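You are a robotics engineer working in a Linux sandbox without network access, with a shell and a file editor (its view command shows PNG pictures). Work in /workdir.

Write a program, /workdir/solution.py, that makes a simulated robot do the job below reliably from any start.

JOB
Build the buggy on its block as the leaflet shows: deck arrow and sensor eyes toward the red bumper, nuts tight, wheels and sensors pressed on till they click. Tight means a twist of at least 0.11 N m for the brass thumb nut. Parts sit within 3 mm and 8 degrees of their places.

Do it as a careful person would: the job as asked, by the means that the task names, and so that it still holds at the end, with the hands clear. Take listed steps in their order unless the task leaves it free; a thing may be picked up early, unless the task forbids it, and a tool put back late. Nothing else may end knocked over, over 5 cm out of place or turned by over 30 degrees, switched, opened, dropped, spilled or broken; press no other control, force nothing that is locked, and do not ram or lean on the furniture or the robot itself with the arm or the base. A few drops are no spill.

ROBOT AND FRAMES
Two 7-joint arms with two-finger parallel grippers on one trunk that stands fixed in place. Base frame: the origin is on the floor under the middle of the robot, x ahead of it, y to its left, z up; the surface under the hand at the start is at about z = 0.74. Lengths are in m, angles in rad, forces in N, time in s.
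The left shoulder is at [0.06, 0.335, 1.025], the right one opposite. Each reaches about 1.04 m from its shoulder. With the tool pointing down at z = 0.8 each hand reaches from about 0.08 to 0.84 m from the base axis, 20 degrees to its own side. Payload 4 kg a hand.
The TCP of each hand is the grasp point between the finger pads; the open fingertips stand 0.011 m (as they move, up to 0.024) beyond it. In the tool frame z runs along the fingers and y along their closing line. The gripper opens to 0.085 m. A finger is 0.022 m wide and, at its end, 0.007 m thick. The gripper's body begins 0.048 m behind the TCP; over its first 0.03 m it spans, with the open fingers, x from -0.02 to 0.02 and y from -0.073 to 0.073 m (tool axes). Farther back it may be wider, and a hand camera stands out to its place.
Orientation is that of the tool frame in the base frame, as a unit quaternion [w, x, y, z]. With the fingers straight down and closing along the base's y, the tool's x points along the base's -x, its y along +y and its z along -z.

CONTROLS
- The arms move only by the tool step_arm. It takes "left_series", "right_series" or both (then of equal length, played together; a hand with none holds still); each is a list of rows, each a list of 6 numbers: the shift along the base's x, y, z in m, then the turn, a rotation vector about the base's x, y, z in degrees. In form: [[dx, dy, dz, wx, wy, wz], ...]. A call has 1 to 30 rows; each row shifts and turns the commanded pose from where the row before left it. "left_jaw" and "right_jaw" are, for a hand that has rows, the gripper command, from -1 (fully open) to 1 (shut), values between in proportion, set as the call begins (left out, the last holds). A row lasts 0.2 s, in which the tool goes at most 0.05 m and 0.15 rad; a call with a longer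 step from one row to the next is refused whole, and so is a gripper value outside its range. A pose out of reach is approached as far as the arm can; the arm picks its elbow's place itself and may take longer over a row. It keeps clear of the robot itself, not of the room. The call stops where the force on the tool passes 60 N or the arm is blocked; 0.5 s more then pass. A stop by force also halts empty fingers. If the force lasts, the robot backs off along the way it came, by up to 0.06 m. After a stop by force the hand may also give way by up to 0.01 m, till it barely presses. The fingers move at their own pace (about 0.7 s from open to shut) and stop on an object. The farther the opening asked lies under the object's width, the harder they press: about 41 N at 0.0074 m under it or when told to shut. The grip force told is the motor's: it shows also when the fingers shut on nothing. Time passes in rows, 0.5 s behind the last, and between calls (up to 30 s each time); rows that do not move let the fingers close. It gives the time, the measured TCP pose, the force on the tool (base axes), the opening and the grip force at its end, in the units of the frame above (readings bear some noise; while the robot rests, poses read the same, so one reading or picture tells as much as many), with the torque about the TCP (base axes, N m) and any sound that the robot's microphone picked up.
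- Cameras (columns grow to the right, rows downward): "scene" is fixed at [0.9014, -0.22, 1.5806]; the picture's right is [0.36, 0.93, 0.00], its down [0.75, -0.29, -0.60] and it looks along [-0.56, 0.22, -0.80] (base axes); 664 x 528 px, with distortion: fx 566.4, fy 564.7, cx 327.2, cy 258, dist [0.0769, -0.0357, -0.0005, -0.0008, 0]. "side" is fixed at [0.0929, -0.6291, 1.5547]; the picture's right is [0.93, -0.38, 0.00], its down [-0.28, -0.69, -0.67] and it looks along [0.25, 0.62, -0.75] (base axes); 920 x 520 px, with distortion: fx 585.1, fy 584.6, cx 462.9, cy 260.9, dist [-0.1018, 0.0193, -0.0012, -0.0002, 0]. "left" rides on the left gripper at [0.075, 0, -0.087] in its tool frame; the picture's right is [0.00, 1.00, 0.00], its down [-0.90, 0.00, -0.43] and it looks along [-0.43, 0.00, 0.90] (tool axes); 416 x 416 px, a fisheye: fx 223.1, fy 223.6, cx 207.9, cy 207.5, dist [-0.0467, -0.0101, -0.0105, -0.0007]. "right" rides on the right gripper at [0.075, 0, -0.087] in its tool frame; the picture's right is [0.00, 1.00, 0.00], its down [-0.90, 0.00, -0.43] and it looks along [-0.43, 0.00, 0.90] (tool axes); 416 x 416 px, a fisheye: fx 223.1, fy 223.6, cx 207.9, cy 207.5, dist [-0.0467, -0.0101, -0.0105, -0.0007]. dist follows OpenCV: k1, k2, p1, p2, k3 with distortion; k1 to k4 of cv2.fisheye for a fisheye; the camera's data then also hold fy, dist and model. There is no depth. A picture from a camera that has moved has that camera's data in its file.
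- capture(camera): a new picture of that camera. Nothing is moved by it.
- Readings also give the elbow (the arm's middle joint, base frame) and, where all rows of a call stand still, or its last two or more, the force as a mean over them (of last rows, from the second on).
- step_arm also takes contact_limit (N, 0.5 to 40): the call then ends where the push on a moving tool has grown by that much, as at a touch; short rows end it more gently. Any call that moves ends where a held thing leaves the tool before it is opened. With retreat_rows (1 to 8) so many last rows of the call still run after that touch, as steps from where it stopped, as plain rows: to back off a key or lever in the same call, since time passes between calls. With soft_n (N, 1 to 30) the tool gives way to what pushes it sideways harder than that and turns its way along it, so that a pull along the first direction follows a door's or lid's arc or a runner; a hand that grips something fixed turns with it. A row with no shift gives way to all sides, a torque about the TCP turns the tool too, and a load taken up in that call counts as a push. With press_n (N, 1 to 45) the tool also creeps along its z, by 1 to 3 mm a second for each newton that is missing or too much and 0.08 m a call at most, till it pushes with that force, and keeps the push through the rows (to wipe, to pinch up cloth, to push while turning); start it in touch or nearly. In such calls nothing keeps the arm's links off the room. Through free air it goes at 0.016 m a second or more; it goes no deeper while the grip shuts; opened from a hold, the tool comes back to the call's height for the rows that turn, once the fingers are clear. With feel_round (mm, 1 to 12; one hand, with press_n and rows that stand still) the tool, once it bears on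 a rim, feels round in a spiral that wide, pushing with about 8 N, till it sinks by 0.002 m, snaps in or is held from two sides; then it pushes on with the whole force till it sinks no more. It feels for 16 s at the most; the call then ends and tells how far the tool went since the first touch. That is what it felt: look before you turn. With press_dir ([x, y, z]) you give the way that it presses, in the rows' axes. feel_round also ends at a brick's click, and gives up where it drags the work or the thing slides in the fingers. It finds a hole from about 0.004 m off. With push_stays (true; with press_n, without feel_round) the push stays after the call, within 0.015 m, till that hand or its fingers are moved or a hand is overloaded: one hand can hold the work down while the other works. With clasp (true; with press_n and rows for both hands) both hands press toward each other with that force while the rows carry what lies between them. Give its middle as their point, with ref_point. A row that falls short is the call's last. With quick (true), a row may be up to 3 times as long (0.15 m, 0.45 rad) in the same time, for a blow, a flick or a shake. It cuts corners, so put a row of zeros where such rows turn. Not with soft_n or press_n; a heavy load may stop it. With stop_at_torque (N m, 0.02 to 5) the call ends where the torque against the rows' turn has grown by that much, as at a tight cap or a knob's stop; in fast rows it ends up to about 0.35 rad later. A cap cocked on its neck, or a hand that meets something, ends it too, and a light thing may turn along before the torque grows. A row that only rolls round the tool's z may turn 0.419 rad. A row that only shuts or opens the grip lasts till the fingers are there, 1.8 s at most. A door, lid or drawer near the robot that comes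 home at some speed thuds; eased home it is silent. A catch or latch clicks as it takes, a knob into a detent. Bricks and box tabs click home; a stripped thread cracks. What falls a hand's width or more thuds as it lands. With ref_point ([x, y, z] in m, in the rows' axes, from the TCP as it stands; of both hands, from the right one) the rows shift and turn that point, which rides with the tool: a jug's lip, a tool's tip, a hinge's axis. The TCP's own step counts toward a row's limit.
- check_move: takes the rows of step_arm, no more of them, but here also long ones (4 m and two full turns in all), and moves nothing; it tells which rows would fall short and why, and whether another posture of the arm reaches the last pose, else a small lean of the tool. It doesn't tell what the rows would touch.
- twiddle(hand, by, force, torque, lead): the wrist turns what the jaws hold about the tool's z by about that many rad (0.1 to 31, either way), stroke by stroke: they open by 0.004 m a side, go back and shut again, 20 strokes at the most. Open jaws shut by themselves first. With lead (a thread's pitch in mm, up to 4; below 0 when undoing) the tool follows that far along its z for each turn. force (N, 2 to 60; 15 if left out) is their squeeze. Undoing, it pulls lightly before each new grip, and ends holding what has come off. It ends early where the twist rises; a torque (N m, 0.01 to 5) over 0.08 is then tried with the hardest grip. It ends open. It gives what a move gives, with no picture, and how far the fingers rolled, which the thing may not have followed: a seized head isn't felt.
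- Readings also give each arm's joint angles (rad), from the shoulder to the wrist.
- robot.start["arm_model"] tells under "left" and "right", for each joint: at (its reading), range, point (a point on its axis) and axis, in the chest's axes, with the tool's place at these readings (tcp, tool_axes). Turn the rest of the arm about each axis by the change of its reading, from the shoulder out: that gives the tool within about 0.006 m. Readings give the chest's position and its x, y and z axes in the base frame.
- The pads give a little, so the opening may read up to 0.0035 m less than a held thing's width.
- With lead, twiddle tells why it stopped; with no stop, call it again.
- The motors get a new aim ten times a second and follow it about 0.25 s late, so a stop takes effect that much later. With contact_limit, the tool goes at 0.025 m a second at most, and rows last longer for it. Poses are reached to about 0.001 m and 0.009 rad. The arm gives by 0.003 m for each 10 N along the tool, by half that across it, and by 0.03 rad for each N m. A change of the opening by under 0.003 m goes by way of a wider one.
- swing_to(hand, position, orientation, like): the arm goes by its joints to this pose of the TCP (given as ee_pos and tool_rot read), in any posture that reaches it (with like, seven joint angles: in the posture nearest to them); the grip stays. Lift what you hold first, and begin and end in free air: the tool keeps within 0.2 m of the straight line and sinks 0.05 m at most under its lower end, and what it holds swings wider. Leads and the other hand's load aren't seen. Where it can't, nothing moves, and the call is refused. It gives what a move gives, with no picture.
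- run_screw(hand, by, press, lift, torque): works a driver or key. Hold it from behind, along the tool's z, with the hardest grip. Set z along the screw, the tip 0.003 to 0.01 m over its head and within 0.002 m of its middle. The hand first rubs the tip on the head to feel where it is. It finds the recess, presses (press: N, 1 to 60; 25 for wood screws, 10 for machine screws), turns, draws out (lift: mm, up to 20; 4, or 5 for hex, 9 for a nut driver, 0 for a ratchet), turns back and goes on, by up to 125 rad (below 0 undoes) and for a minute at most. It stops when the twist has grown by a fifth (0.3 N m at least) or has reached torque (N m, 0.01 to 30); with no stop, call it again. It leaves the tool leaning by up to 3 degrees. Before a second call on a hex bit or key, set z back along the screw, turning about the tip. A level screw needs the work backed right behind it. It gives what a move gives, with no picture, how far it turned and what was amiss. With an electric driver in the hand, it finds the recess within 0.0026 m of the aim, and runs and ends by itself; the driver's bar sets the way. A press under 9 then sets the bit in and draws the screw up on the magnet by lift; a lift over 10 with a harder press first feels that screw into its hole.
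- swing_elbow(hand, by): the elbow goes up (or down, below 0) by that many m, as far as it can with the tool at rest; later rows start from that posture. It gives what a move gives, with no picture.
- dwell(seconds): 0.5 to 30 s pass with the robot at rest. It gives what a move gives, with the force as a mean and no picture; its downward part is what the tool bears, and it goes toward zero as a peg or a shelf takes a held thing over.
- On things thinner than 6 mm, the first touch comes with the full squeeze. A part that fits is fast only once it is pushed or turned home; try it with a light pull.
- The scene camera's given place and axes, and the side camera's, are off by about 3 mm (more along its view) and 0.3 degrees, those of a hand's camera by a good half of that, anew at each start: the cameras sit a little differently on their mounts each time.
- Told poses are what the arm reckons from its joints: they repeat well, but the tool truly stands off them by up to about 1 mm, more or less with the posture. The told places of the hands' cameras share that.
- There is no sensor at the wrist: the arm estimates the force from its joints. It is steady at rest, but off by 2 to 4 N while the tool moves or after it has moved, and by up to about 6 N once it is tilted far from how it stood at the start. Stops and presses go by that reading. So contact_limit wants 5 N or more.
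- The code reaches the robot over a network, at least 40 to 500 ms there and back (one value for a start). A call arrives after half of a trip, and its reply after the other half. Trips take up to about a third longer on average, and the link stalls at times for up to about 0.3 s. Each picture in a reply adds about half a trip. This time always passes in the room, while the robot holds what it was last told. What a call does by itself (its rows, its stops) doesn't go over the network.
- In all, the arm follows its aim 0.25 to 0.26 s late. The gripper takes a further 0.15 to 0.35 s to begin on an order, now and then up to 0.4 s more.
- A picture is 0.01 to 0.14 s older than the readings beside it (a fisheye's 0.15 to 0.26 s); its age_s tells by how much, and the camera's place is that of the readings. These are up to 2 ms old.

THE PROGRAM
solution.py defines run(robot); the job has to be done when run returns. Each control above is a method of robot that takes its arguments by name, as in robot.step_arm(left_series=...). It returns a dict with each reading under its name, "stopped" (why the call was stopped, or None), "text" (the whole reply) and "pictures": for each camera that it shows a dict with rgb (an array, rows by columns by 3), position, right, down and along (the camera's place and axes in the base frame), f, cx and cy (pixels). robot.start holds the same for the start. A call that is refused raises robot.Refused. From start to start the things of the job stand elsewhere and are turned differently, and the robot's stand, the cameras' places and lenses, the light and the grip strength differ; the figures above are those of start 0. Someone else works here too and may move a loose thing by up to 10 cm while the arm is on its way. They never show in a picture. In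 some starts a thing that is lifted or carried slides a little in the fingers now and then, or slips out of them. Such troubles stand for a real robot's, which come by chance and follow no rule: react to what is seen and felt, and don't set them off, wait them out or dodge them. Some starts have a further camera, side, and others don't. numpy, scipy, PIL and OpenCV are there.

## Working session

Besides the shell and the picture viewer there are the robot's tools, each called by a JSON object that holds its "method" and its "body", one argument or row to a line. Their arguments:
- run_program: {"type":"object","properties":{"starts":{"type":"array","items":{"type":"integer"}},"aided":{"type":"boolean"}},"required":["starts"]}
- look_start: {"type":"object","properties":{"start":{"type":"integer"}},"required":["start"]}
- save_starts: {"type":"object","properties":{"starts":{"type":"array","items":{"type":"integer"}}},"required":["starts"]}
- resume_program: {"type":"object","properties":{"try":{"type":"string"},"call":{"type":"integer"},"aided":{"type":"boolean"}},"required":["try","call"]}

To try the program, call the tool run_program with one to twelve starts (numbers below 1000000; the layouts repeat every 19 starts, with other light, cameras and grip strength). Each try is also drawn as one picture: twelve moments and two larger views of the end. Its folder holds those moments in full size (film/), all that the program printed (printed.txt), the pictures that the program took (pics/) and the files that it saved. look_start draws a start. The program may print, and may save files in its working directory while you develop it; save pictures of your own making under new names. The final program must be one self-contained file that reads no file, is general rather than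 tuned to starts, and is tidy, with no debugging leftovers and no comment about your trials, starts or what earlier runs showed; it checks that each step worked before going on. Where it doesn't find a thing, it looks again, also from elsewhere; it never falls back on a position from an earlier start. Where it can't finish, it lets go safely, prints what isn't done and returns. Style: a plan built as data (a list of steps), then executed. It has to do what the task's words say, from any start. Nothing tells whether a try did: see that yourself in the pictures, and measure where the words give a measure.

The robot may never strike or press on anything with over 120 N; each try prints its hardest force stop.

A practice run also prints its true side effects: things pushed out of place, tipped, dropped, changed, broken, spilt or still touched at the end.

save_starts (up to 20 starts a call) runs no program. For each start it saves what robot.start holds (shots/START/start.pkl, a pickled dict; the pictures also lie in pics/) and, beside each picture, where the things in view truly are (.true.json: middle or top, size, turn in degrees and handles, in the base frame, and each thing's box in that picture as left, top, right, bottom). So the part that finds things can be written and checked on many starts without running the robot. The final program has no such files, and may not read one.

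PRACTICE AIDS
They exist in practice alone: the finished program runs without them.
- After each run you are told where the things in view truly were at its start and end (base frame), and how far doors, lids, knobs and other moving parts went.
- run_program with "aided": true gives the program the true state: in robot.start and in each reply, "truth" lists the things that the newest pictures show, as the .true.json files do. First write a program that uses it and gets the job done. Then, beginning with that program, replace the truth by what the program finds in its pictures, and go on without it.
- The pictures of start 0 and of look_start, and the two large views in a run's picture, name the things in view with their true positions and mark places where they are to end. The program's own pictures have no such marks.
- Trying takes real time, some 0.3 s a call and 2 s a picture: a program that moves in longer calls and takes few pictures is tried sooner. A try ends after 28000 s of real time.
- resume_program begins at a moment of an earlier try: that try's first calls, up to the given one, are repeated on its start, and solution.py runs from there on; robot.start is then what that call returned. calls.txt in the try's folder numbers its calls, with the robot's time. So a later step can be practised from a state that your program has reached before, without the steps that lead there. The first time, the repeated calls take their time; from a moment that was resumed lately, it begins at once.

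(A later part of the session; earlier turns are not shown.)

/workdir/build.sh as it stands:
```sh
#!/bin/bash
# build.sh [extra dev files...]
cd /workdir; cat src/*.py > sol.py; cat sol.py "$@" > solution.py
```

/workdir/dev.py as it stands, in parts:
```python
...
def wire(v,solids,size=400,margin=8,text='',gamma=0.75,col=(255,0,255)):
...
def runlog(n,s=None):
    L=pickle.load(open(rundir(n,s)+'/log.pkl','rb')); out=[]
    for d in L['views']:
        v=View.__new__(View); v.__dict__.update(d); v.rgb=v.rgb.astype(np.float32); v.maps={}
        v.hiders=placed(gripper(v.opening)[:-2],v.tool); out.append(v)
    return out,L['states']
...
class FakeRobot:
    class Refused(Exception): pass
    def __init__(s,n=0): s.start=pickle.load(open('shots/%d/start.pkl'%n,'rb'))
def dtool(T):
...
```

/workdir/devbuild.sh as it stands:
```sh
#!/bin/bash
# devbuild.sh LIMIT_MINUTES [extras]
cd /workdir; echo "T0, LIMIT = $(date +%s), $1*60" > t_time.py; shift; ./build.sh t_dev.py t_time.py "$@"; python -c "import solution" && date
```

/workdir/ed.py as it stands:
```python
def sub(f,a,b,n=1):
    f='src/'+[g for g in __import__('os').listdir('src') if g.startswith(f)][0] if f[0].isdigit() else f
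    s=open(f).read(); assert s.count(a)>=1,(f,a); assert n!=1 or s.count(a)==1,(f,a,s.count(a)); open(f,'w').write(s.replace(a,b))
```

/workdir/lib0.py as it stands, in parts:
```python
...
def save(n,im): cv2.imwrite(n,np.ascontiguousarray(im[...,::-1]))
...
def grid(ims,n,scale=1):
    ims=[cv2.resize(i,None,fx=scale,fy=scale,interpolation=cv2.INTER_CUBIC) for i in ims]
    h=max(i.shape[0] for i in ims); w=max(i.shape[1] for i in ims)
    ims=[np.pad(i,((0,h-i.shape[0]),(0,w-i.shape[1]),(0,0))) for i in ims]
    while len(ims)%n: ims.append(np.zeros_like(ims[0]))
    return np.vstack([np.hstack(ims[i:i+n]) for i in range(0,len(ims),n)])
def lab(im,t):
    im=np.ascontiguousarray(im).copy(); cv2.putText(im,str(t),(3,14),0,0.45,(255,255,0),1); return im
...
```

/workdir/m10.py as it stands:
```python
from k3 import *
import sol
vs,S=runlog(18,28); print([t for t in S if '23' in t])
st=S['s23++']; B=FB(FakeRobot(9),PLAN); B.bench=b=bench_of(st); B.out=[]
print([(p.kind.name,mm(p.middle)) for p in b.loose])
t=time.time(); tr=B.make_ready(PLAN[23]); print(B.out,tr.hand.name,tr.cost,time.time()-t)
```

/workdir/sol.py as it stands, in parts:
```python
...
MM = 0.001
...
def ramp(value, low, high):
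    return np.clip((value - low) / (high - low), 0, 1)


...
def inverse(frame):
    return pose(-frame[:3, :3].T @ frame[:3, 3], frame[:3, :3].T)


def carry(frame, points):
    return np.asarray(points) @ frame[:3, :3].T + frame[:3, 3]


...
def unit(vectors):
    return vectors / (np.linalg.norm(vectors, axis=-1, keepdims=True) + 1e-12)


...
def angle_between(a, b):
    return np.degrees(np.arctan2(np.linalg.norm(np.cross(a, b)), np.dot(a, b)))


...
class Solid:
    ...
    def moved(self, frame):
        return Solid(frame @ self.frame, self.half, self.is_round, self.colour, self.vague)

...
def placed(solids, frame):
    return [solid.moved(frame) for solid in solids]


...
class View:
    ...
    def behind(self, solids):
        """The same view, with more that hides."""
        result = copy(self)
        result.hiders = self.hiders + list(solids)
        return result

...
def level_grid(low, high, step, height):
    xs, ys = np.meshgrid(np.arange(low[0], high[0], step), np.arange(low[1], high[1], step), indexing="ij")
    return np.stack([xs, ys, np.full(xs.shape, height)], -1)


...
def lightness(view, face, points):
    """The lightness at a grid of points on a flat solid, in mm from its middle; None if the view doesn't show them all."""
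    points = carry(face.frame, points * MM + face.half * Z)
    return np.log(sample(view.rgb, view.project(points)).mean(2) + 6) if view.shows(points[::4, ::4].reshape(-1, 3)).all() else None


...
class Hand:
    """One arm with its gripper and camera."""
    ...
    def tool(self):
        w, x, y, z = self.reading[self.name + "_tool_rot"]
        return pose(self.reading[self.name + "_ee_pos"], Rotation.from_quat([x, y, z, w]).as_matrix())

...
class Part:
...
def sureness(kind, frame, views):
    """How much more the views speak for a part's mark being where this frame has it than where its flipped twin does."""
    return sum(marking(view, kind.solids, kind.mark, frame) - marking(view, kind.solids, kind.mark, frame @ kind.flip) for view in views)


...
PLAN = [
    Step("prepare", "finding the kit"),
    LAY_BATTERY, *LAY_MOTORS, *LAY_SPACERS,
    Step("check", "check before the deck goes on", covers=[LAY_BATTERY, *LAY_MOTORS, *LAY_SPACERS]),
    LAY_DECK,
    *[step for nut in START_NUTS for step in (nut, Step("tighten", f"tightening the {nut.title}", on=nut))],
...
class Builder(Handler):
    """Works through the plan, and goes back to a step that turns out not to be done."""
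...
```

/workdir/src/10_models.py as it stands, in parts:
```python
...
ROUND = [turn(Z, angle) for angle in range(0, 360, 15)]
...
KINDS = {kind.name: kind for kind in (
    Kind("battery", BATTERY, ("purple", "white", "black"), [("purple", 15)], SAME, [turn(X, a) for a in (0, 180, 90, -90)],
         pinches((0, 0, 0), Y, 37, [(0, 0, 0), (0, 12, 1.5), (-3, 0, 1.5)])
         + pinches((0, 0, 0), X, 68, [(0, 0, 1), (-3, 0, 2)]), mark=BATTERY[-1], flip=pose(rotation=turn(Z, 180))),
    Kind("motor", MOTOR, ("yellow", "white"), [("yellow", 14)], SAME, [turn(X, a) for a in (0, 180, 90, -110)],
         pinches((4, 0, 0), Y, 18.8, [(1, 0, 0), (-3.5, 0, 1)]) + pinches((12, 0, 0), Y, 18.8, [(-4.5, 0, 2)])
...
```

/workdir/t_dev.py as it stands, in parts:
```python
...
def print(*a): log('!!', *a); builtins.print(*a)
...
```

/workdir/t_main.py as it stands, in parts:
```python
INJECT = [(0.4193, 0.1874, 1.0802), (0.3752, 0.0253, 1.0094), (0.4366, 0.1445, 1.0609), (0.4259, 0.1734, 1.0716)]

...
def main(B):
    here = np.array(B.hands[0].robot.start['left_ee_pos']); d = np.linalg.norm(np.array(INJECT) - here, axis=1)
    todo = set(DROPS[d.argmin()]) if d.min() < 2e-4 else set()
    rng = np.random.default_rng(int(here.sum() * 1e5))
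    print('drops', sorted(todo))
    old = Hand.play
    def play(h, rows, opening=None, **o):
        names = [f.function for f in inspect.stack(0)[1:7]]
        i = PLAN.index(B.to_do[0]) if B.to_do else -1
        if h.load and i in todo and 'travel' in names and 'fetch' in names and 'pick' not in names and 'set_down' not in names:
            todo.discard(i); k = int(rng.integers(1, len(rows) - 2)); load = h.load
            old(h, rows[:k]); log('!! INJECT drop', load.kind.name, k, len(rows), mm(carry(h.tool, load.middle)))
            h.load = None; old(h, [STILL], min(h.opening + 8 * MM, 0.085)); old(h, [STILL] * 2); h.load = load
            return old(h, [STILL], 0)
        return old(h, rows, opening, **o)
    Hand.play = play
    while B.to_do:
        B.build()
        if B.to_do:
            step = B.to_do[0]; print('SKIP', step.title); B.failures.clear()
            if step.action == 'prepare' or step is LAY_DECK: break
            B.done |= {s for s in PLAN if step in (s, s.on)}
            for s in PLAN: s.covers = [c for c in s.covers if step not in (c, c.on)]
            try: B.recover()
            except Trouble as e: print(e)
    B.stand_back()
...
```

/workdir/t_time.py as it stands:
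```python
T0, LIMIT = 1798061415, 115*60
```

```bash
cd /workdir && cat > m11.py <<'E'
from dev import *
import sys,sol
ims=[];rows=[]
def bor(view,bore,R):
    ring, middles = np.array([spin[:, 0] for spin in ROUND]), level_grid((-R, -R), (R+.1, R+.1), 0.75, 0).reshape(-1, 1, 3)
    hole, rim = (lightness(view, bore, middles + ring * share * bore.half[0] / MM) for share in (0.3, 1.5))
    if hole is None or rim is None: return None
    sc=(rim.min(1) - hole.mean(1)); i=sc.argmax()
    return round(float(sc[i]),2),middles[i,0,:2].round(1).tolist()
for n,s in [(18,x) for x in (34,35,36,37,25,30,28,29)]:
    vs,S=runlog(n,s)
    for i,v in enumerate(vs):
        ld=v.state['hands'][v.hand=='left']['load']
        if ld and ld[0]=='wheel' and v.tag[0]=='take_aim':
            k=KINDS['wheel']; f=v.tool@ld[1]
            g=f if f[:3,2]@(v.eye-f[:3,3])>0 else f@k.flip
            w=v.behind(placed(k.solids,g)); b=k.mark.moved(g)
            su=sureness(k,f,[v])
            print(s,i,'own' if g is f else 'back','%.0f'%angle_between(g[:3,2],v.eye-b.frame[:3,3]),'sure %.0f'%su,bor(w,b,3),bor(w,b,4.5))
            if su<12: ims.append(wire(v,placed(k.solids,f),300,10,'%d:%d %.0f'%(s,i,su)))
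save('v/a.png',grid(ims[:15],5))
E
python m11.py
```

```text
34 121 own 41 sure 30 (0.7, [0.0, 0.0]) (0.7, [0.0, 0.0])
34 125 own 57 sure 1 (0.22, [3.0, 0.0]) (0.71, [4.5, 0.0])
34 130 back 41 sure 10 (0.1, [1.5, 0.0]) (0.1, [1.5, 0.0])
34 133 own 57 sure 28 (0.56, [3.0, 0.0]) (0.64, [3.8, 0.0])
35 131 back 58 sure -26 (0.95, [3.0, 0.0]) (1.22, [3.8, 0.0])
35 132 back 58 sure -26 (0.88, [3.0, 0.8]) (1.1, [3.8, 0.8])
35 143 own 41 sure 30 (0.65, [0.8, 0.0]) (0.65, [0.8, 0.0])
35 146 own 58 sure -17 (-0.08, [-2.2, -2.2]) (0.58, [4.5, 0.0])
35 151 back 42 sure 6 (0.14, [-3.0, 0.8]) (0.14, [-3.0, 0.8])
35 154 own 57 sure -2 (0.18, [3.0, -0.8]) (0.45, [4.5, -0.8])
36 92 own 41 sure 30 (0.8, [0.0, 0.0]) (0.8, [0.0, 0.0])
36 98 own 58 sure -17 (-0.36, [-3.0, -1.5]) (0.26, [-4.5, -0.8])
36 104 own 57 sure 27 (0.93, [1.5, 0.8]) (0.93, [1.5, 0.8])
36 109 own 43 sure 8 (0.28, [0.8, -0.8]) (0.28, [0.8, -0.8])
36 112 own 57 sure 27 (0.63, [3.0, -0.8]) (0.63, [3.0, -0.8])
37 112 own 41 sure 30 (0.62, [2.2, -1.5]) (0.62, [2.2, -1.5])
37 115 own 58 sure 25 (0.65, [3.0, 0.0]) (0.74, [3.8, 0.0])
37 120 own 42 sure 30 (0.91, [3.0, -0.8]) (0.91, [3.0, -0.8])
37 123 own 57 sure 18 (0.4, [3.0, 0.8]) (0.45, [3.8, 0.8])
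25 151 back 57 sure 13 (0.05, [0.8, 1.5]) (0.05, [0.8, 1.5])
25 154 own 58 sure 26 (0.68, [-3.0, 0.8]) (0.85, [-4.5, 0.8])
25 157 own 41 sure 30 (0.6, [-0.8, 0.0]) (0.6, [-0.8, 0.0])
25 160 own 58 sure 10 (0.31, [3.0, -0.8]) (0.52, [4.5, 0.0])
30 136 own 42 sure 30 (0.54, [0.8, 1.5]) (0.54, [0.8, 1.5])
30 139 own 57 sure 28 (0.75, [3.0, 0.0]) (0.79, [3.8, 0.8])
30 150 own 42 sure 26 (0.46, [0.8, -1.5]) (0.46, [0.8, -1.5])
30 161 back 89 sure 0 (-0.0, [0.0, -1.5]) (-0.0, [0.0, -1.5])
30 162 back 89 sure 0 (-0.04, [0.8, 0.8]) (-0.03, [3.8, -4.5])
30 171 back 89 sure 0 (-0.06, [3.0, 0.0]) (-0.03, [2.2, 4.5])
28 132 own 41 sure 28 (0.48, [0.8, -0.8]) (0.48, [0.8, -0.8])
28 143 own 57 sure 27 (0.66, [3.0, 0.0]) (0.75, [3.8, 0.0])
28 159 own 74 sure 0 (-0.05, [2.2, -3.0]) (0.02, [3.0, -4.5])
29 159 own 41 sure 30 (0.79, [0.0, 0.8]) (0.79, [0.0, 0.8])
29 163 own 73 sure 0 (-0.01, [-3.0, -1.5]) (0.15, [-4.5, -1.5])
29 164 own 73 sure 0 (0.08, [-3.0, -2.2]) (0.11, [-3.8, -2.2])
29 169 back 57 sure 18 (-0.11, [-2.2, 0.0]) (-0.04, [-4.5, 0.8])
29 186 back 87 sure 0 (-0.02, [-3.0, -1.5]) (-0.0, [-4.5, -1.5])
29 187 back 88 sure 0 (0.01, [0.0, -1.5]) (0.01, [0.0, -1.5])
29 198 back 88 sure 0 (-0.03, [3.0, -0.8]) (-0.02, [4.5, -0.8])
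29 199 back 88 sure 0 (-0.02, [3.0, 2.2]) (-0.01, [0.8, -4.5])
```

View /workdir/v/a.png

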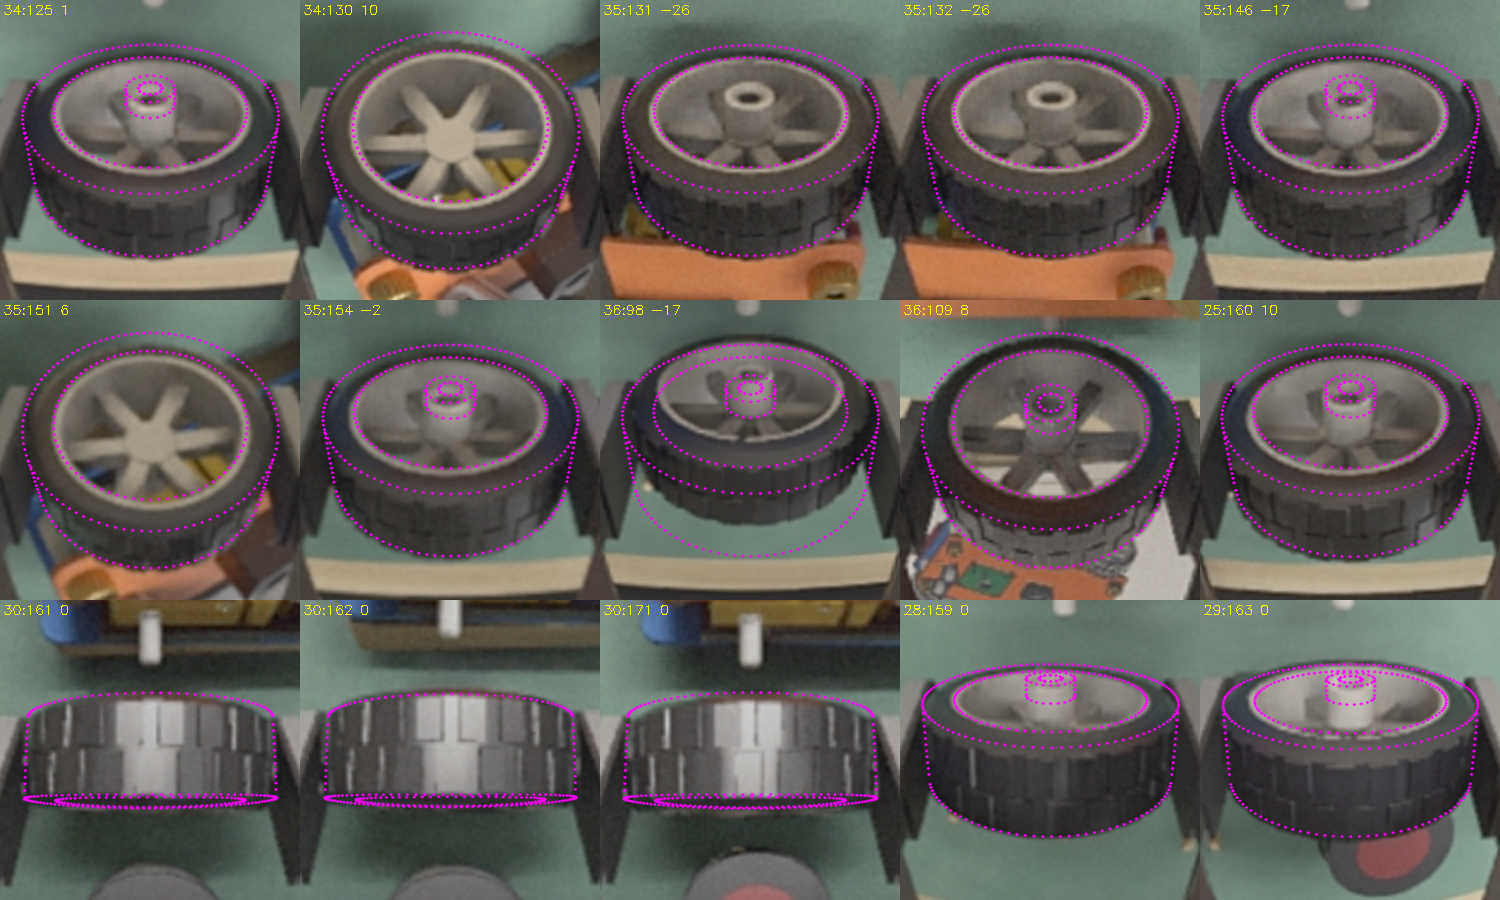

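```bash
cd /workdir && python - <<'E'
from ed import sub
sub('20', "level_grid((-3, -3), (3.1, 3.1), 0.75, 0)", "level_grid((-4.5, -4.5), (4.6, 4.6), 0.75, 0)")
sub('60', "[view]) < -15:", "[view]) < -22:")
E
./build.sh; (python m7.py 18:34 18:35 18:36 18:37 18:25 18:30 && python - <<'E'
import pickle,numpy as np
D=pickle.load(open('hubs.pkl','rb'))
for s in (1,-1):
    a=np.array([d[5] for d in D if d[1]==s and d[3]<60]); print(s,len(a),np.percentile(a,[0,5,25,50,75,95,100]).round(0))
E
) & (sed -i "s/'s23++'/'s23+++'/" m10.py; timeout 500 python m10.py); wait
```

```text
240
1 47
-1 193
1 31 [ 0. 14. 29. 30. 30. 30. 30.]
-1 104 [-20. -20. -20. -17. -14.  -8.  29.]
['s23', 's23+', 'r23', 's23++', 'r23+', 's23+++', 'r23++', 's23++++', 'r23+++', 's23+++++']
[('sonar', array([ 320.4, -144.1,  752.2])), ('wheel', array([611.5, 112.5, 778.2])), ('scanner', array([356.1,  32.4, 767. ])), ('wheel', array([618.8, -68.5, 778.1]))]
['[whe r2 [614, -73]->[541, -10]]'] left 1.01927154779032 5.689990520477295
```

```bash
cd /workdir && python - <<'E'
from dev import *
D=pickle.load(open('hubs.pkl','rb'))
E=sorted([d for d in D if d[1]==-1 and d[3]<66],key=lambda d:-d[5])[:8]
F=sorted([d for d in D if d[1]==1 and d[3]<60],key=lambda d:d[5])[:4]
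print([(d[0],round(d[2]*1000),round(d[3]),round(d[5])) for d in E+F])
save('v/a.png',grid([lab(cv2.resize((255*(d[4]/255)**.7).astype(np.uint8),(160,160)),'%.0f %.0f %.0f'%(d[2]*1000,d[3],d[5])) for d in E+F],6))
E
```

```text
[('18:37', 254, 35, 29), ('18:36', 255, 62, 0), ('18:37', 260, 61, 0), ('18:25', 282, 26, 0), ('18:30', 275, 8, 0), ('18:36', 191, 66, -3), ('18:30', 183, 66, -3), ('18:35', 188, 66, -4), ('18:30', 178, 55, 0), ('18:37', 206, 59, 6), ('18:25', 177, 59, 23), ('18:37', 183, 58, 24)]
```

View /workdir/v/a.png

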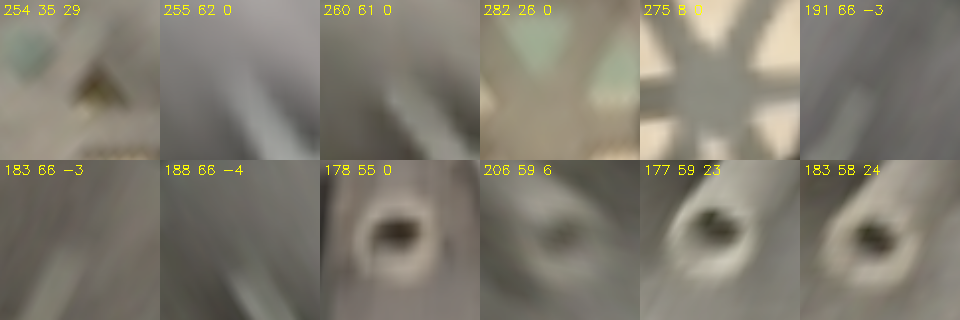

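```bash
cd /workdir && python - <<'E'
from ed import sub
sub('20', '''    ring, middles = np.array([spin[:, 0] for spin in ROUND]), level_grid((-4.5, -4.5), (4.6, 4.6), 0.75, 0).reshape(-1, 1, 3)
    hole, rim = (lightness(view, bore, middles + ring * share * bore.half[0] / MM) for share in (0.3, 1.5))
    if hole is None or rim is None:
        return 0
    slant = angle_between(bore.frame[:3, 2], view.eye - bore.frame[:3, 3])
    return 100 * np.clip((rim.min(1) - hole.mean(1)).max() - 0.2, -0.2, 0.3) * ramp(slant, 68, 56)
''', '''    sight, ring = unit(carry(inverse(bore.frame), view.eye)), np.array([spin[:, 0] for spin in ROUND])
    middles = level_grid((-3, -3), (3.1, 3.1), 0.75, 0).reshape(-1, 1, 3) + sight * [2.5, 2.5, 0]
    hole, rim = (lightness(view, bore, middles + ring * share * bore.half[0] / MM) for share in (0.3, 1.5))
    if hole is None or rim is None:
        return 0
    return 100 * np.clip((rim.min(1) - hole.mean(1)).max() - 0.2, -0.2, 0.3) * ramp(angle_between(sight, Z), 68, 56)
''')
E
./build.sh; (python m7.py 18:34 18:35 18:36 18:37 18:25 18:30 18:28 18:29 && python - <<'E'
import pickle,numpy as np
D=pickle.load(open('hubs.pkl','rb'))
for s in (1,-1):
    a=np.array([d[5] for d in D if d[1]==s and d[3]<60]); print(s,len(a),np.percentile(a,[0,5,25,50,75,95,100]).round(0))
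E
) & python m11.py | cut -d'(' -f1 | awk '{printf "%s:%s %s %s %s | ", $1,$2,$3,$4,$6}'; wait
```

```text
34:121 own 41 30 | 34:125 own 57 26 | 34:130 back 41 11 | 34:133 own 57 28 | 35:131 back 58 -26 | 35:132 back 58 -26 | 35:143 own 41 30 | 35:146 own 58 26 | 35:151 back 42 6 | 35:154 own 57 22 | 36:92 own 41 30 | 36:98 own 58 -17 | 36:104 own 57 27 | 36:109 own 43 6 | 36:112 own 57 27 | 37:112 own 41 30 | 37:115 own 58 25 | 37:120 own 42 30 | 37:123 own 57 23 | 25:151 back 57 12 | 25:154 own 58 26 | 25:157 own 41 30 | 25:160 own 58 26 | 30:136 own 42 30 | 30:139 own 57 28 | 30:150 own 42 28 | 30:161 back 89 0 | 30:162 back 89 0 | 30:171 back 89 0 | 28:132 own 41 29 | 28:143 own 57 27 | 28:159 own 74 0 | 29:159 own 41 30 | 29:163 own 73 0 | 29:164 own 73 0 | 29:169 back 57 17 | 29:186 back 87 0 | 29:187 back 88 0 | 29:198 back 88 0 | 29:199 back 88 0 | 314
1 63
-1 251
1 41 [ 7. 24. 29. 30. 30. 30. 30.]
-1 142 [-20. -20. -20. -20. -15. -10.  19.]
```

{"method": "save_starts", "body": {
  "starts": [39,41,45,51]
}}

```text
shots/39: start.pkl, pics/000_scene.true.json, pics/000_right.true.json, pics/000_left.true.json, pics/000_side.true.json
shots/41: start.pkl, pics/000_scene.true.json, pics/000_right.true.json, pics/000_left.true.json, pics/000_side.true.json
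shots/45: start.pkl, pics/000_scene.true.json, pics/000_right.true.json, pics/000_left.true.json, pics/000_side.true.json
shots/51: start.pkl, pics/000_scene.true.json, pics/000_right.true.json, pics/000_left.true.json, pics/000_side.true.json
```

```bash
cd /workdir && python - <<'E'
import pickle,re
P=[tuple(pickle.load(open('shots/%d/start.pkl'%s,'rb'))['left_ee_pos']) for s in (39,45,41,51)]
print(P)
t=open('t_main.py').read()
t=re.sub(r'INJECT = .*','INJECT = '+repr([tuple(map(float,p)) for p in P]),t)
t=re.sub(r'DROPS = .*','DROPS = [[1, 21, 22, 23, 26], [2, 22, 23, 24, 27], [21, 23, 24, 26, 27], [1, 21, 22, 24, 26]]',t)
t=t.replace("    Hand.play = play\n","""    Hand.play = play
    if todo:
        def pretend(s, st):
            s.bench.mounted[st] = Part(KINDS['nut'], st.seat)
        Builder.screw_on, Builder.tighten = pretend, lambda s, st: None
        PLAN[-1].covers = PLAN[-1].covers[4:]
""")
open('t_main.py','w').write(t)
E
cat t_main.py | head -22; for s in 40 52 43 50; do python -c "
import pickle,os
p='shots/%d/start.pkl'%($s%19)
print(pickle.load(open(p,'rb'))['left_ee_pos'])"; done; ./devbuild.sh 100 t_main.py
```

```text
[(0.5153, 0.3576, 1.0274), (0.4037, 0.2197, 1.1105), (0.3751, -0.0259, 1.026), (0.428, 0.1677, 1.1044)]
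INJECT = [(0.5153, 0.3576, 1.0274), (0.4037, 0.2197, 1.1105), (0.3751, -0.0259, 1.026), (0.428, 0.1677, 1.1044)]

DROPS = [[1, 21, 22, 23, 26], [2, 22, 23, 24, 27], [21, 23, 24, 26, 27], [1, 21, 22, 24, 26]]
def main(B):
    here = np.array(B.hands[0].robot.start['left_ee_pos']); d = np.linalg.norm(np.array(INJECT) - here, axis=1)
    todo = set(DROPS[d.argmin()]) if d.min() < 2e-4 else set()
    rng = np.random.default_rng(int(here.sum() * 1e5))
    print('drops', sorted(todo))
    old = Hand.play
    def play(h, rows, opening=None, **o):
        names = [f.function for f in inspect.stack(0)[1:7]]
        i = PLAN.index(B.to_do[0]) if B.to_do else -1
        if h.load and i in todo and 'travel' in names and 'fetch' in names and 'pick' not in names and 'set_down' not in names:
            todo.discard(i); k = int(rng.integers(1, len(rows) - 2)); load = h.load
            old(h, rows[:k]); log('!! INJECT drop', load.kind.name, k, len(rows), mm(carry(h.tool, load.middle)))
            h.load = None; old(h, [STILL], min(h.opening + 8 * MM, 0.085)); old(h, [STILL] * 2); h.load = load
            return old(h, [STILL], 0)
        return old(h, rows, opening, **o)
    Hand.play = play
    if todo:
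        def pretend(s, st):
            s.bench.mounted[st] = Part(KINDS['nut'], st.seat)
[0.5326, 0.1074, 1.0103]
[0.5398, 0.0621, 1.0812]
[0.4334, 0.1536, 1.1068]
[0.3763, -0.0029, 1.113]
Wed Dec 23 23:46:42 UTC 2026
```

{"method": "run_program", "body": {
  "starts": [40,52,43,50,39,45,41,51],
  "aided": true
}}

```text
start 40: the program ran to its end; ended at 1652 s after 796 calls; force stops 0; side effects: none; picture: runs/020_start40/film.png
truly, at the start (base frame, m): purple drive battery middle [0.364, 0.297, 0.754], turned -97.0 degrees; yellow gear motor middle [0.461, 0.11, 0.759], turned 90.0 degrees; white deck spacer middle [0.317, 0.163, 0.751], turned 91.0 degrees; yellow gear motor middle [0.528, 0.11, 0.759], turned 90.0 degrees; white deck spacer middle [0.311, -0.144, 0.751], turned -10.0 degrees; yellow gear motor middle [0.461, 0.215, 0.759], turned -90.0 degrees; white deck spacer middle [0.675, -0.252, 0.751], turned -85.0 degrees; yellow gear motor middle [0.528, 0.215, 0.759], turned -90.0 degrees; white deck spacer middle [0.305, -0.331, 0.751], turned -14.0 degrees; orange buggy deck middle [0.49, -0.302, 0.776], turned -90.0 degrees; white-rimmed road wheel middle [0.611, 0.117, 0.778], turned -90.0 degrees; white-rimmed road wheel middle [0.611, 0.212, 0.778], turned -90.0 degrees; white-rimmed road wheel middle [0.612, -0.253, 0.778], turned -90.0 degrees; white-rimmed road wheel middle [0.612, -0.348, 0.778], turned -90.0 degrees; brass thumb nut middle [0.461, -0.063, 0.753], turned -41.0 degrees; brass thumb nut middle [0.674, -0.101, 0.748], turned -70.0 degrees
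truly, at the end (base frame, m): purple drive battery middle [0.534, -0.071, 0.784], turned -90.0 degrees; yellow gear motor middle [0.486, -0.11, 0.786], turned 89.0 degrees; white deck spacer middle [0.571, 0.015, 0.786], turned 1.0 degrees; yellow gear motor middle [0.582, -0.111, 0.786], turned 90.0 degrees; white deck spacer middle [0.498, -0.156, 0.786], turned 61.0 degrees; yellow gear motor middle [0.487, -0.03, 0.786], turned -90.0 degrees; white deck spacer middle [0.57, -0.156, 0.786], turned -46.0 degrees; yellow gear motor middle [0.582, -0.031, 0.786], turned -91.0 degrees; white deck spacer middle [0.5, 0.016, 0.786], turned 81.0 degrees; orange buggy deck middle [0.535, -0.071, 0.812], turned -91.0 degrees; white-rimmed road wheel middle [0.603, -0.01, 0.786], turned 89.0 degrees; white-rimmed road wheel middle [0.467, -0.009, 0.786], turned -90.0 degrees; white-rimmed road wheel middle [0.602, -0.132, 0.786], turned 89.0 degrees; white-rimmed road wheel middle [0.466, -0.131, 0.786], turned -91.0 degrees; brass thumb nut middle [0.498, -0.156, 0.806], turned -38.0 degrees; brass thumb nut middle [0.499, 0.016, 0.806], turned 12.0 degrees
drops []
rear left motor: the fingers didn't get hold of the motor
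calls 796 t 1652 cpu 198

start 52: the program ran to its end; ended at 3106 s after 825 calls; force stops 0; side effects: wj wheel0 is still touched; wj deck is still touched; picture: runs/020_start52/film.png
truly, at the start (base frame, m): purple drive battery middle [0.37, 0.184, 0.757], turned 61.0 degrees; yellow gear motor middle [0.461, 0.06, 0.759], turned 90.0 degrees; white deck spacer middle [0.643, -0.116, 0.759], turned -149.0 degrees; yellow gear motor middle [0.528, 0.06, 0.759], turned 90.0 degrees; white deck spacer middle [0.568, 0.03, 0.759], turned 128.0 degrees; yellow gear motor middle [0.461, 0.165, 0.759], turned -90.0 degrees; white deck spacer middle [0.375, -0.045, 0.759], turned 159.0 degrees; yellow gear motor middle [0.528, 0.165, 0.759], turned -90.0 degrees; white deck spacer middle [0.313, -0.304, 0.746], turned -90.0 degrees; orange buggy deck middle [0.49, -0.352, 0.776], turned -90.0 degrees; white-rimmed road wheel middle [0.611, 0.067, 0.778], turned -90.0 degrees; white-rimmed road wheel middle [0.611, 0.162, 0.778], turned -90.0 degrees; white-rimmed road wheel middle [0.612, -0.303, 0.778], turned -90.0 degrees; white-rimmed road wheel middle [0.612, -0.398, 0.778], turned -90.0 degrees; brass thumb nut middle [0.326, -0.409, 0.753], turned 105.0 degrees; brass thumb nut middle [0.316, -0.093, 0.748], turned 65.0 degrees
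truly, at the end (base frame, m): purple drive battery middle [0.535, -0.119, 0.784], turned -90.0 degrees; yellow gear motor middle [0.488, -0.16, 0.786], turned 90.0 degrees; white deck spacer middle [0.572, -0.206, 0.786], turned -73.0 degrees; yellow gear motor middle [0.583, -0.159, 0.786], turned 91.0 degrees; white deck spacer middle [0.571, -0.033, 0.786], turned -168.0 degrees; yellow gear motor middle [0.488, -0.079, 0.786], turned -90.0 degrees; white deck spacer middle [0.5, -0.206, 0.786], turned -67.0 degrees; yellow gear motor middle [0.582, -0.08, 0.786], turned -89.0 degrees; white deck spacer middle [0.499, -0.034, 0.786], turned 110.0 degrees; orange buggy deck middle [0.536, -0.12, 0.812], turned -90.0 degrees; white-rimmed road wheel middle [0.602, -0.058, 0.787], turned 91.0 degrees; white-rimmed road wheel middle [0.612, 0.161, 0.778], turned -90.0 degrees; white-rimmed road wheel middle [0.604, -0.18, 0.786], turned 90.0 degrees; white-rimmed road wheel middle [0.468, -0.181, 0.786], turned -90.0 degrees; brass thumb nut middle [0.571, -0.034, 0.806], turned 132.0 degrees; brass thumb nut middle [0.499, -0.034, 0.806], turned 42.0 degrees
drops []
rear right spacer: the spacer slipped out of the fingers
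rear left nut: the rear left nut isn't in its place
tightening the rear right nut: the twist didn't rise as far as it should
tightening the rear right nut: the twist didn't rise as far as it should
tightening the rear right nut: the twist didn't rise as far as it should
tightening the rear right nut: the twist didn't rise as far as it should
tightening the rear right nut: the twist didn't rise as far as it should
SKIP tightening the rear right nut
out of real time
calls 827 t 3106 cpu 205

start 43: the program ran to its end; ended at 1709 s after 843 calls; force stops 0; side effects: none; picture: runs/020_start43/film.png
truly, at the start (base frame, m): purple drive battery middle [0.41, 0.335, 0.749], turned -83.0 degrees; yellow gear motor middle [0.461, 0.11, 0.759], turned 90.0 degrees; white deck spacer middle [0.445, -0.007, 0.759], turned 6.0 degrees; yellow gear motor middle [0.528, 0.11, 0.759], turned 90.0 degrees; white deck spacer middle [0.313, -0.173, 0.746], turned 87.0 degrees; yellow gear motor middle [0.461, 0.215, 0.759], turned -90.0 degrees; white deck spacer middle [0.313, -0.025, 0.751], turned 60.0 degrees; yellow gear motor middle [0.528, 0.215, 0.759], turned -90.0 degrees; white deck spacer middle [0.42, 0.096, 0.759], turned -165.0 degrees; orange buggy deck middle [0.49, -0.302, 0.776], turned -90.0 degrees; white-rimmed road wheel middle [0.611, 0.117, 0.778], turned -90.0 degrees; white-rimmed road wheel middle [0.611, 0.212, 0.778], turned -90.0 degrees; white-rimmed road wheel middle [0.612, -0.253, 0.778], turned -90.0 degrees; white-rimmed road wheel middle [0.612, -0.348, 0.778], turned -90.0 degrees; brass thumb nut middle [0.368, -0.242, 0.753], turned 65.0 degrees; brass thumb nut middle [0.362, -0.351, 0.753], turned 1.0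 degrees
truly, at the end (base frame, m): purple drive battery middle [0.534, -0.069, 0.784], turned -91.0 degrees; yellow gear motor middle [0.486, -0.109, 0.786], turned 89.0 degrees; white deck spacer middle [0.57, -0.155, 0.786], turned 60.0 degrees; yellow gear motor middle [0.581, -0.109, 0.786], turned 90.0 degrees; white deck spacer middle [0.498, 0.017, 0.786], turned -157.0 degrees; yellow gear motor middle [0.486, -0.029, 0.786], turned -90.0 degrees; white deck spacer middle [0.498, -0.155, 0.786], turned 147.0 degrees; yellow gear motor middle [0.581, -0.03, 0.786], turned -90.0 degrees; white deck spacer middle [0.57, 0.017, 0.786], turned -108.0 degrees; orange buggy deck middle [0.534, -0.069, 0.812], turned -90.0 degrees; white-rimmed road wheel middle [0.601, -0.008, 0.786], turned 90.0 degrees; white-rimmed road wheel middle [0.466, -0.008, 0.786], turned -90.0 degrees; white-rimmed road wheel middle [0.601, -0.131, 0.786], turned 89.0 degrees; white-rimmed road wheel middle [0.465, -0.13, 0.786], turned -91.0 degrees; brass thumb nut middle [0.497, -0.155, 0.806], turned 73.0 degrees; brass thumb nut middle [0.498, 0.017, 0.806], turned 12.0 degrees
drops []
rear right nut: the nut isn't where it was
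front left wheel: the wheel isn't where it was
front right wheel: the wheel isn't where it was
sonar: the sonar isn't where it was
scanner: the scanner isn't where it was
calls 843 t 1709 cpu 210

start 50: the program ran to its end; ended at 1655 s after 820 calls; force stops 0; side effects: none; picture: runs/020_start50/film.png
truly, at the start (base frame, m): purple drive battery middle [0.271, -0.031, 0.757], turned -87.0 degrees; yellow gear motor middle [0.411, 0.06, 0.759], turned 90.0 degrees; white deck spacer middle [0.304, 0.229, 0.751], turned -163.0 degrees; yellow gear motor middle [0.478, 0.06, 0.759], turned 90.0 degrees; white deck spacer middle [0.379, -0.047, 0.759], turned -26.0 degrees; yellow gear motor middle [0.411, 0.165, 0.759], turned -90.0 degrees; white deck spacer middle [0.529, 0.145, 0.759], turned -14.0 degrees; yellow gear motor middle [0.478, 0.165, 0.759], turned -90.0 degrees; white deck spacer middle [0.286, -0.441, 0.759], turned -57.0 degrees; orange buggy deck middle [0.44, -0.352, 0.776], turned -90.0 degrees; white-rimmed road wheel middle [0.561, 0.067, 0.778], turned -90.0 degrees; white-rimmed road wheel middle [0.561, 0.162, 0.778], turned -90.0 degrees; white-rimmed road wheel middle [0.562, -0.303, 0.778], turned -90.0 degrees; white-rimmed road wheel middle [0.562, -0.398, 0.778], turned -90.0 degrees; brass thumb nut middle [0.288, -0.287, 0.753], turned 98.0 degrees; brass thumb nut middle [0.372, -0.14, 0.753], turned -81.0 degrees
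truly, at the end (base frame, m): purple drive battery middle [0.486, -0.119, 0.784], turned -90.0 degrees; yellow gear motor middle [0.438, -0.159, 0.786], turned 90.0 degrees; white deck spacer middle [0.45, -0.033, 0.786], turned -160.0 degrees; yellow gear motor middle [0.533, -0.159, 0.786], turned 90.0 degrees; white deck spacer middle [0.522, -0.205, 0.786], turned 22.0 degrees; yellow gear motor middle [0.438, -0.078, 0.786], turned -90.0 degrees; white deck spacer middle [0.522, -0.033, 0.786], turned -94.0 degrees; yellow gear motor middle [0.534, -0.079, 0.786], turned -90.0 degrees; white deck spacer middle [0.45, -0.205, 0.786], turned 27.0 degrees; orange buggy deck middle [0.486, -0.119, 0.812], turned -90.0 degrees; white-rimmed road wheel middle [0.554, -0.057, 0.786], turned 91.0 degrees; white-rimmed road wheel middle [0.418, -0.057, 0.786], turned -90.0 degrees; white-rimmed road wheel middle [0.553, -0.18, 0.786], turned 89.0 degrees; white-rimmed road wheel middle [0.417, -0.18, 0.786], turned -90.0 degrees; brass thumb nut middle [0.522, -0.033, 0.806], turned 112.0 degrees; brass thumb nut middle [0.521, -0.205, 0.806], turned -113.0 degrees
drops []
front left spacer: the spacer isn't where it was
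calls 820 t 1655 cpu 162

start 39: the program ran to its end; ended at 1500 s after 841 calls; force stops 0; side effects: none; picture: runs/020_start39/film.png
truly, at the start (base frame, m): purple drive battery middle [0.343, 0.265, 0.757], turned 12.0 degrees; yellow gear motor middle [0.461, 0.16, 0.759], turned 90.0 degrees; white deck spacer middle [0.702, 0.095, 0.751], turned -22.0 degrees; yellow gear motor middle [0.528, 0.16, 0.759], turned 90.0 degrees; white deck spacer middle [0.536, 0.348, 0.751], turned 76.0 degrees; yellow gear motor middle [0.461, 0.265, 0.759], turned -90.0 degrees; white deck spacer middle [0.651, 0.079, 0.759], turned -32.0 degrees; yellow gear motor middle [0.528, 0.265, 0.759], turned -90.0 degrees; white deck spacer middle [0.312, 0.009, 0.751], turned -28.0 degrees; orange buggy deck middle [0.49, -0.252, 0.776], turned -90.0 degrees; white-rimmed road wheel middle [0.611, 0.167, 0.778], turned -90.0 degrees; white-rimmed road wheel middle [0.611, 0.262, 0.778], turned -90.0 degrees; white-rimmed road wheel middle [0.612, -0.203, 0.778], turned -90.0 degrees; white-rimmed road wheel middle [0.612, -0.298, 0.778], turned -90.0 degrees; brass thumb nut middle [0.349, 0.186, 0.753], turned 153.0 degrees; brass thumb nut middle [0.447, -0.029, 0.753], turned -84.0 degrees
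truly, at the end (base frame, m): purple drive battery middle [0.535, -0.021, 0.784], turned -90.0 degrees; yellow gear motor middle [0.487, -0.06, 0.786], turned 90.0 degrees; white deck spacer middle [0.572, 0.065, 0.786], turned -81.0 degrees; yellow gear motor middle [0.583, -0.061, 0.786], turned 90.0 degrees; white deck spacer middle [0.499, 0.065, 0.786], turned -15.0 degrees; yellow gear motor middle [0.488, 0.02, 0.786], turned -90.0 degrees; white deck spacer middle [0.571, -0.107, 0.786], turned -93.0 degrees; yellow gear motor middle [0.583, 0.019, 0.786], turned -90.0 degrees; white deck spacer middle [0.499, -0.107, 0.786], turned -93.0 degrees; orange buggy deck middle [0.535, -0.02, 0.812], turned -90.0 degrees; white-rimmed road wheel middle [0.467, -0.082, 0.786], turned -91.0 degrees; white-rimmed road wheel middle [0.995, 0.379, 0.77], turned 26.0 degrees; white-rimmed road wheel middle [0.603, 0.041, 0.786], turned 90.0 degrees; white-rimmed road wheel middle [0.603, -0.082, 0.786], turned 90.0 degrees; brass thumb nut middle [0.35, 0.186, 0.753], turned 153.0 degrees; brass thumb nut middle [0.448, -0.029, 0.753], turned -84.0 degrees
drops [1, 21, 22, 23, 26]
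battery: the battery slipped out of the fingers
front right spacer: the spacer slipped out of the fingers
front left wheel: the wheel slipped out of the fingers
front right wheel: the wheel slipped out of the fingers
rear left wheel: the wheel slipped out of the fingers
rear right wheel: no hand can bring a wheel to its place
rear right wheel: no hand can bring a wheel to its place
rear right wheel: no hand can bring a wheel to its place
rear right wheel: no hand can bring a wheel to its place
rear right wheel: no hand can bring a wheel to its place
SKIP rear right wheel
sonar: the sonar slipped out of the fingers
calls 841 t 1500 cpu 530

start 45: the program ran to its end; ended at 1781 s after 946 calls; force stops 0; side effects: none; picture: runs/020_start45/film.png
truly, at the start (base frame, m): purple drive battery middle [0.262, 0.21, 0.755], turned 83.0 degrees; yellow gear motor middle [0.412, 0.16, 0.759], turned 90.0 degrees; white deck spacer middle [0.289, -0.1, 0.759], turned 56.0 degrees; yellow gear motor middle [0.479, 0.16, 0.759], turned 90.0 degrees; white deck spacer middle [0.398, 0.09, 0.759], turned 65.0 degrees; yellow gear motor middle [0.412, 0.265, 0.759], turned -90.0 degrees; white deck spacer middle [0.395, 0.319, 0.759], turned 64.0 degrees; yellow gear motor middle [0.479, 0.265, 0.759], turned -90.0 degrees; white deck spacer middle [0.395, -0.064, 0.759], turned 17.0 degrees; orange buggy deck middle [0.44, -0.252, 0.776], turned -90.0 degrees; white-rimmed road wheel middle [0.562, 0.166, 0.778], turned -90.0 degrees; white-rimmed road wheel middle [0.562, 0.261, 0.778], turned -90.0 degrees; white-rimmed road wheel middle [0.562, -0.204, 0.778], turned -90.0 degrees; white-rimmed road wheel middle [0.562, -0.299, 0.778],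 turned -90.0 degrees; brass thumb nut middle [0.247, -0.147, 0.745], turned 31.0 degrees; brass thumb nut middle [0.596, -0.036, 0.753], turned -22.0 degrees
truly, at the end (base frame, m): purple drive battery middle [0.485, -0.02, 0.784], turned -90.0 degrees; yellow gear motor middle [0.437, -0.06, 0.786], turned 90.0 degrees; white deck spacer middle [0.449, -0.106, 0.786], turned 108.0 degrees; yellow gear motor middle [0.438, 0.02, 0.786], turned -90.0 degrees; white deck spacer middle [0.521, 0.066, 0.786], turned 113.0 degrees; yellow gear motor middle [0.532, -0.06, 0.786], turned 90.0 degrees; white deck spacer middle [0.449, 0.066, 0.786], turned -25.0 degrees; yellow gear motor middle [0.532, 0.019, 0.786], turned -90.0 degrees; white deck spacer middle [0.521, -0.106, 0.786], turned 49.0 degrees; orange buggy deck middle [0.484, -0.02, 0.812], turned -90.0 degrees; white-rimmed road wheel middle [0.417, -0.082, 0.786], turned -91.0 degrees; white-rimmed road wheel middle [0.552, 0.041, 0.786], turned 89.0 degrees; white-rimmed road wheel middle [0.552, -0.082, 0.786], turned 89.0 degrees; white-rimmed road wheel middle [0.452, -0.151, 0.778], turned -104.0 degrees; brass thumb nut middle [0.247, -0.147, 0.745], turned 31.0 degrees; brass thumb nut middle [0.596, -0.036, 0.753], turned -22.0 degrees
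drops [2, 22, 23, 24, 27]
front left motor: the motor slipped out of the fingers
front right wheel: the wheel slipped out of the fingers
rear left wheel: the wheel slipped out of the fingers
rear right wheel: the sonar slipped out of the fingers
rear right wheel: the fingers didn't get hold of the wheel
rear right wheel: the fingers didn't get hold of the wheel
rear right wheel: the fingers didn't get hold of the wheel
rear right wheel: the fingers didn't get hold of the wheel
SKIP rear right wheel
scanner: the scanner slipped out of the fingers
scanner: the scanner is the wrong way round
scanner: the scanner is the wrong way round
scanner: the scanner is the wrong way round
scanner: the scanner is the wrong way round
SKIP scanner
calls 946 t 1781 cpu 458

start 41: the program ran to its end; ended at 1801 s after 978 calls; force stops 0; side effects: none; picture: runs/020_start41/film.png
truly, at the start (base frame, m): purple drive battery middle [0.45, 0.022, 0.757], turned -42.0 degrees; yellow gear motor middle [0.461, 0.11, 0.759], turned 90.0 degrees; white deck spacer middle [0.689, 0.106, 0.751], turned -77.0 degrees; yellow gear motor middle [0.528, 0.11, 0.759], turned 90.0 degrees; white deck spacer middle [0.355, -0.182, 0.759], turned -109.0 degrees; yellow gear motor middle [0.461, 0.215, 0.759], turned -90.0 degrees; white deck spacer middle [0.316, -0.207, 0.751], turned 116.0 degrees; yellow gear motor middle [0.528, 0.215, 0.759], turned -90.0 degrees; white deck spacer middle [0.357, -0.351, 0.759], turned 50.0 degrees; orange buggy deck middle [0.49, -0.302, 0.776], turned -90.0 degrees; white-rimmed road wheel middle [0.611, 0.117, 0.778], turned -90.0 degrees; white-rimmed road wheel middle [0.611, 0.212, 0.778], turned -90.0 degrees; white-rimmed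 road wheel middle [0.612, -0.253, 0.778], turned -90.0 degrees; white-rimmed road wheel middle [0.612, -0.348, 0.778], turned -90.0 degrees; brass thumb nut middle [0.416, -0.4, 0.753], turned 87.0 degrees; brass thumb nut middle [0.37, -0.006, 0.753], turned -165.0 degrees
truly, at the end (base frame, m): purple drive battery middle [0.536, -0.07, 0.784], turned -90.0 degrees; yellow gear motor middle [0.488, -0.11, 0.786], turned 90.0 degrees; white deck spacer middle [0.572, 0.016, 0.786], turned -138.0 degrees; yellow gear motor middle [0.583, -0.109, 0.786], turned 90.0 degrees; white deck spacer middle [0.571, -0.155, 0.786], turned -49.0 degrees; yellow gear motor middle [0.488, -0.029, 0.786], turned -89.0 degrees; white deck spacer middle [0.499, -0.156, 0.786], turned -155.0 degrees; yellow gear motor middle [0.583, -0.029, 0.786], turned -90.0 degrees; white deck spacer middle [0.5, 0.017, 0.786], turned 0.0 degrees; orange buggy deck middle [0.535, -0.07, 0.812], turned -90.0 degrees; white-rimmed road wheel middle [0.468, -0.131, 0.786], turned -91.0 degrees; white-rimmed road wheel middle [0.467, -0.008, 0.786], turned 90.0 degrees; white-rimmed road wheel middle [0.603, -0.008, 0.786], turned 87.0 degrees; white-rimmed road wheel middle [0.603, -0.131, 0.786], turned 90.0 degrees; brass thumb nut middle [0.417, -0.4, 0.753], turned 87.0 degrees; brass thumb nut middle [0.371, -0.006, 0.753], turned -165.0 degrees
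drops [21, 23, 24, 26, 27]
front left wheel: the wheel slipped out of the fingers
rear left wheel: the wheel slipped out of the fingers
rear left wheel: the wheel isn't where it was
rear right wheel: the wheel slipped out of the fingers
rear right wheel: the wheel is the wrong way round
sonar: the sonar slipped out of the fingers
sonar: no sonar is to be seen
sonar: no hand can bring a sonar to its place
sonar: no hand can bring a sonar to its place
sonar: no hand can bring a sonar to its place
SKIP sonar
scanner: the scanner slipped out of the fingers
scanner: the scanner slipped out of the fingers
calls 978 t 1801 cpu 368

start 51: the program ran to its end; ended at 2046 s after 970 calls; force stops 0; side effects: none; picture: runs/020_start51/film.png
truly, at the start (base frame, m): purple drive battery middle [0.291, 0.235, 0.755], turned -83.0 degrees; yellow gear motor middle [0.411, 0.059, 0.759], turned 90.0 degrees; white deck spacer middle [0.297, -0.303, 0.759], turned -147.0 degrees; yellow gear motor middle [0.478, 0.059, 0.759], turned 90.0 degrees; white deck spacer middle [0.353, 0.216, 0.759], turned -89.0 degrees; yellow gear motor middle [0.411, 0.165, 0.759], turned -90.0 degrees; white deck spacer middle [0.349, -0.062, 0.759], turned -84.0 degrees; yellow gear motor middle [0.478, 0.164, 0.759], turned -90.0 degrees; white deck spacer middle [0.279, -0.184, 0.759], turned 143.0 degrees; orange buggy deck middle [0.44, -0.352, 0.776], turned -90.0 degrees; white-rimmed road wheel middle [0.562, 0.066, 0.778], turned -90.0 degrees; white-rimmed road wheel middle [0.562, 0.161, 0.778], turned -90.0 degrees; white-rimmed road wheel middle [0.562, -0.304, 0.778], turned -90.0 degrees; white-rimmed road wheel middle [0.562, -0.399, 0.778], turned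 -90.0 degrees; brass thumb nut middle [0.248, 0.168, 0.745], turned -46.0 degrees; brass thumb nut middle [0.262, -0.023, 0.745], turned 72.0 degrees
truly, at the end (base frame, m): purple drive battery middle [0.486, -0.12, 0.784], turned -90.0 degrees; yellow gear motor middle [0.438, -0.16, 0.786], turned 90.0 degrees; white deck spacer middle [0.449, -0.034, 0.786], turned -82.0 degrees; yellow gear motor middle [0.533, -0.16, 0.786], turned 91.0 degrees; white deck spacer middle [0.521, -0.034, 0.786], turned 22.0 degrees; yellow gear motor middle [0.437, -0.08, 0.786], turned -90.0 degrees; white deck spacer middle [0.522, -0.205, 0.786], turned 24.0 degrees; yellow gear motor middle [0.533, -0.079, 0.786], turned -90.0 degrees; white deck spacer middle [0.45, -0.206, 0.786], turned -157.0 degrees; orange buggy deck middle [0.485, -0.12, 0.812], turned -90.0 degrees; white-rimmed road wheel middle [0.417, -0.059, 0.786], turned -90.0 degrees; white-rimmed road wheel middle [0.423, 0.031, 0.76], turned 64.0 degrees; white-rimmed road wheel middle [0.553, -0.058, 0.786], turned -91.0 degrees; white-rimmed road wheel middle [0.418, -0.182, 0.786], turned 91.0 degrees; brass thumb nut middle [0.248, 0.168, 0.745], turned -46.0 degrees; brass thumb nut middle [0.262, -0.023, 0.745], turned 72.0 degrees
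drops [1, 21, 22, 24, 26]
battery: the battery slipped out of the fingers
front left wheel: the wheel slipped out of the fingers
front left wheel: the wheel slipped out of the fingers
front left wheel: the wheel is the wrong way round
front left wheel: the wheel is the wrong way round
front left wheel: the wheel is the wrong way round
SKIP front left wheel
front right wheel: the wheel slipped out of the fingers
rear right wheel: the wheel slipped out of the fingers
sonar: the sonar slipped out of the fingers
calls 970 t 2045 cpu 245
```

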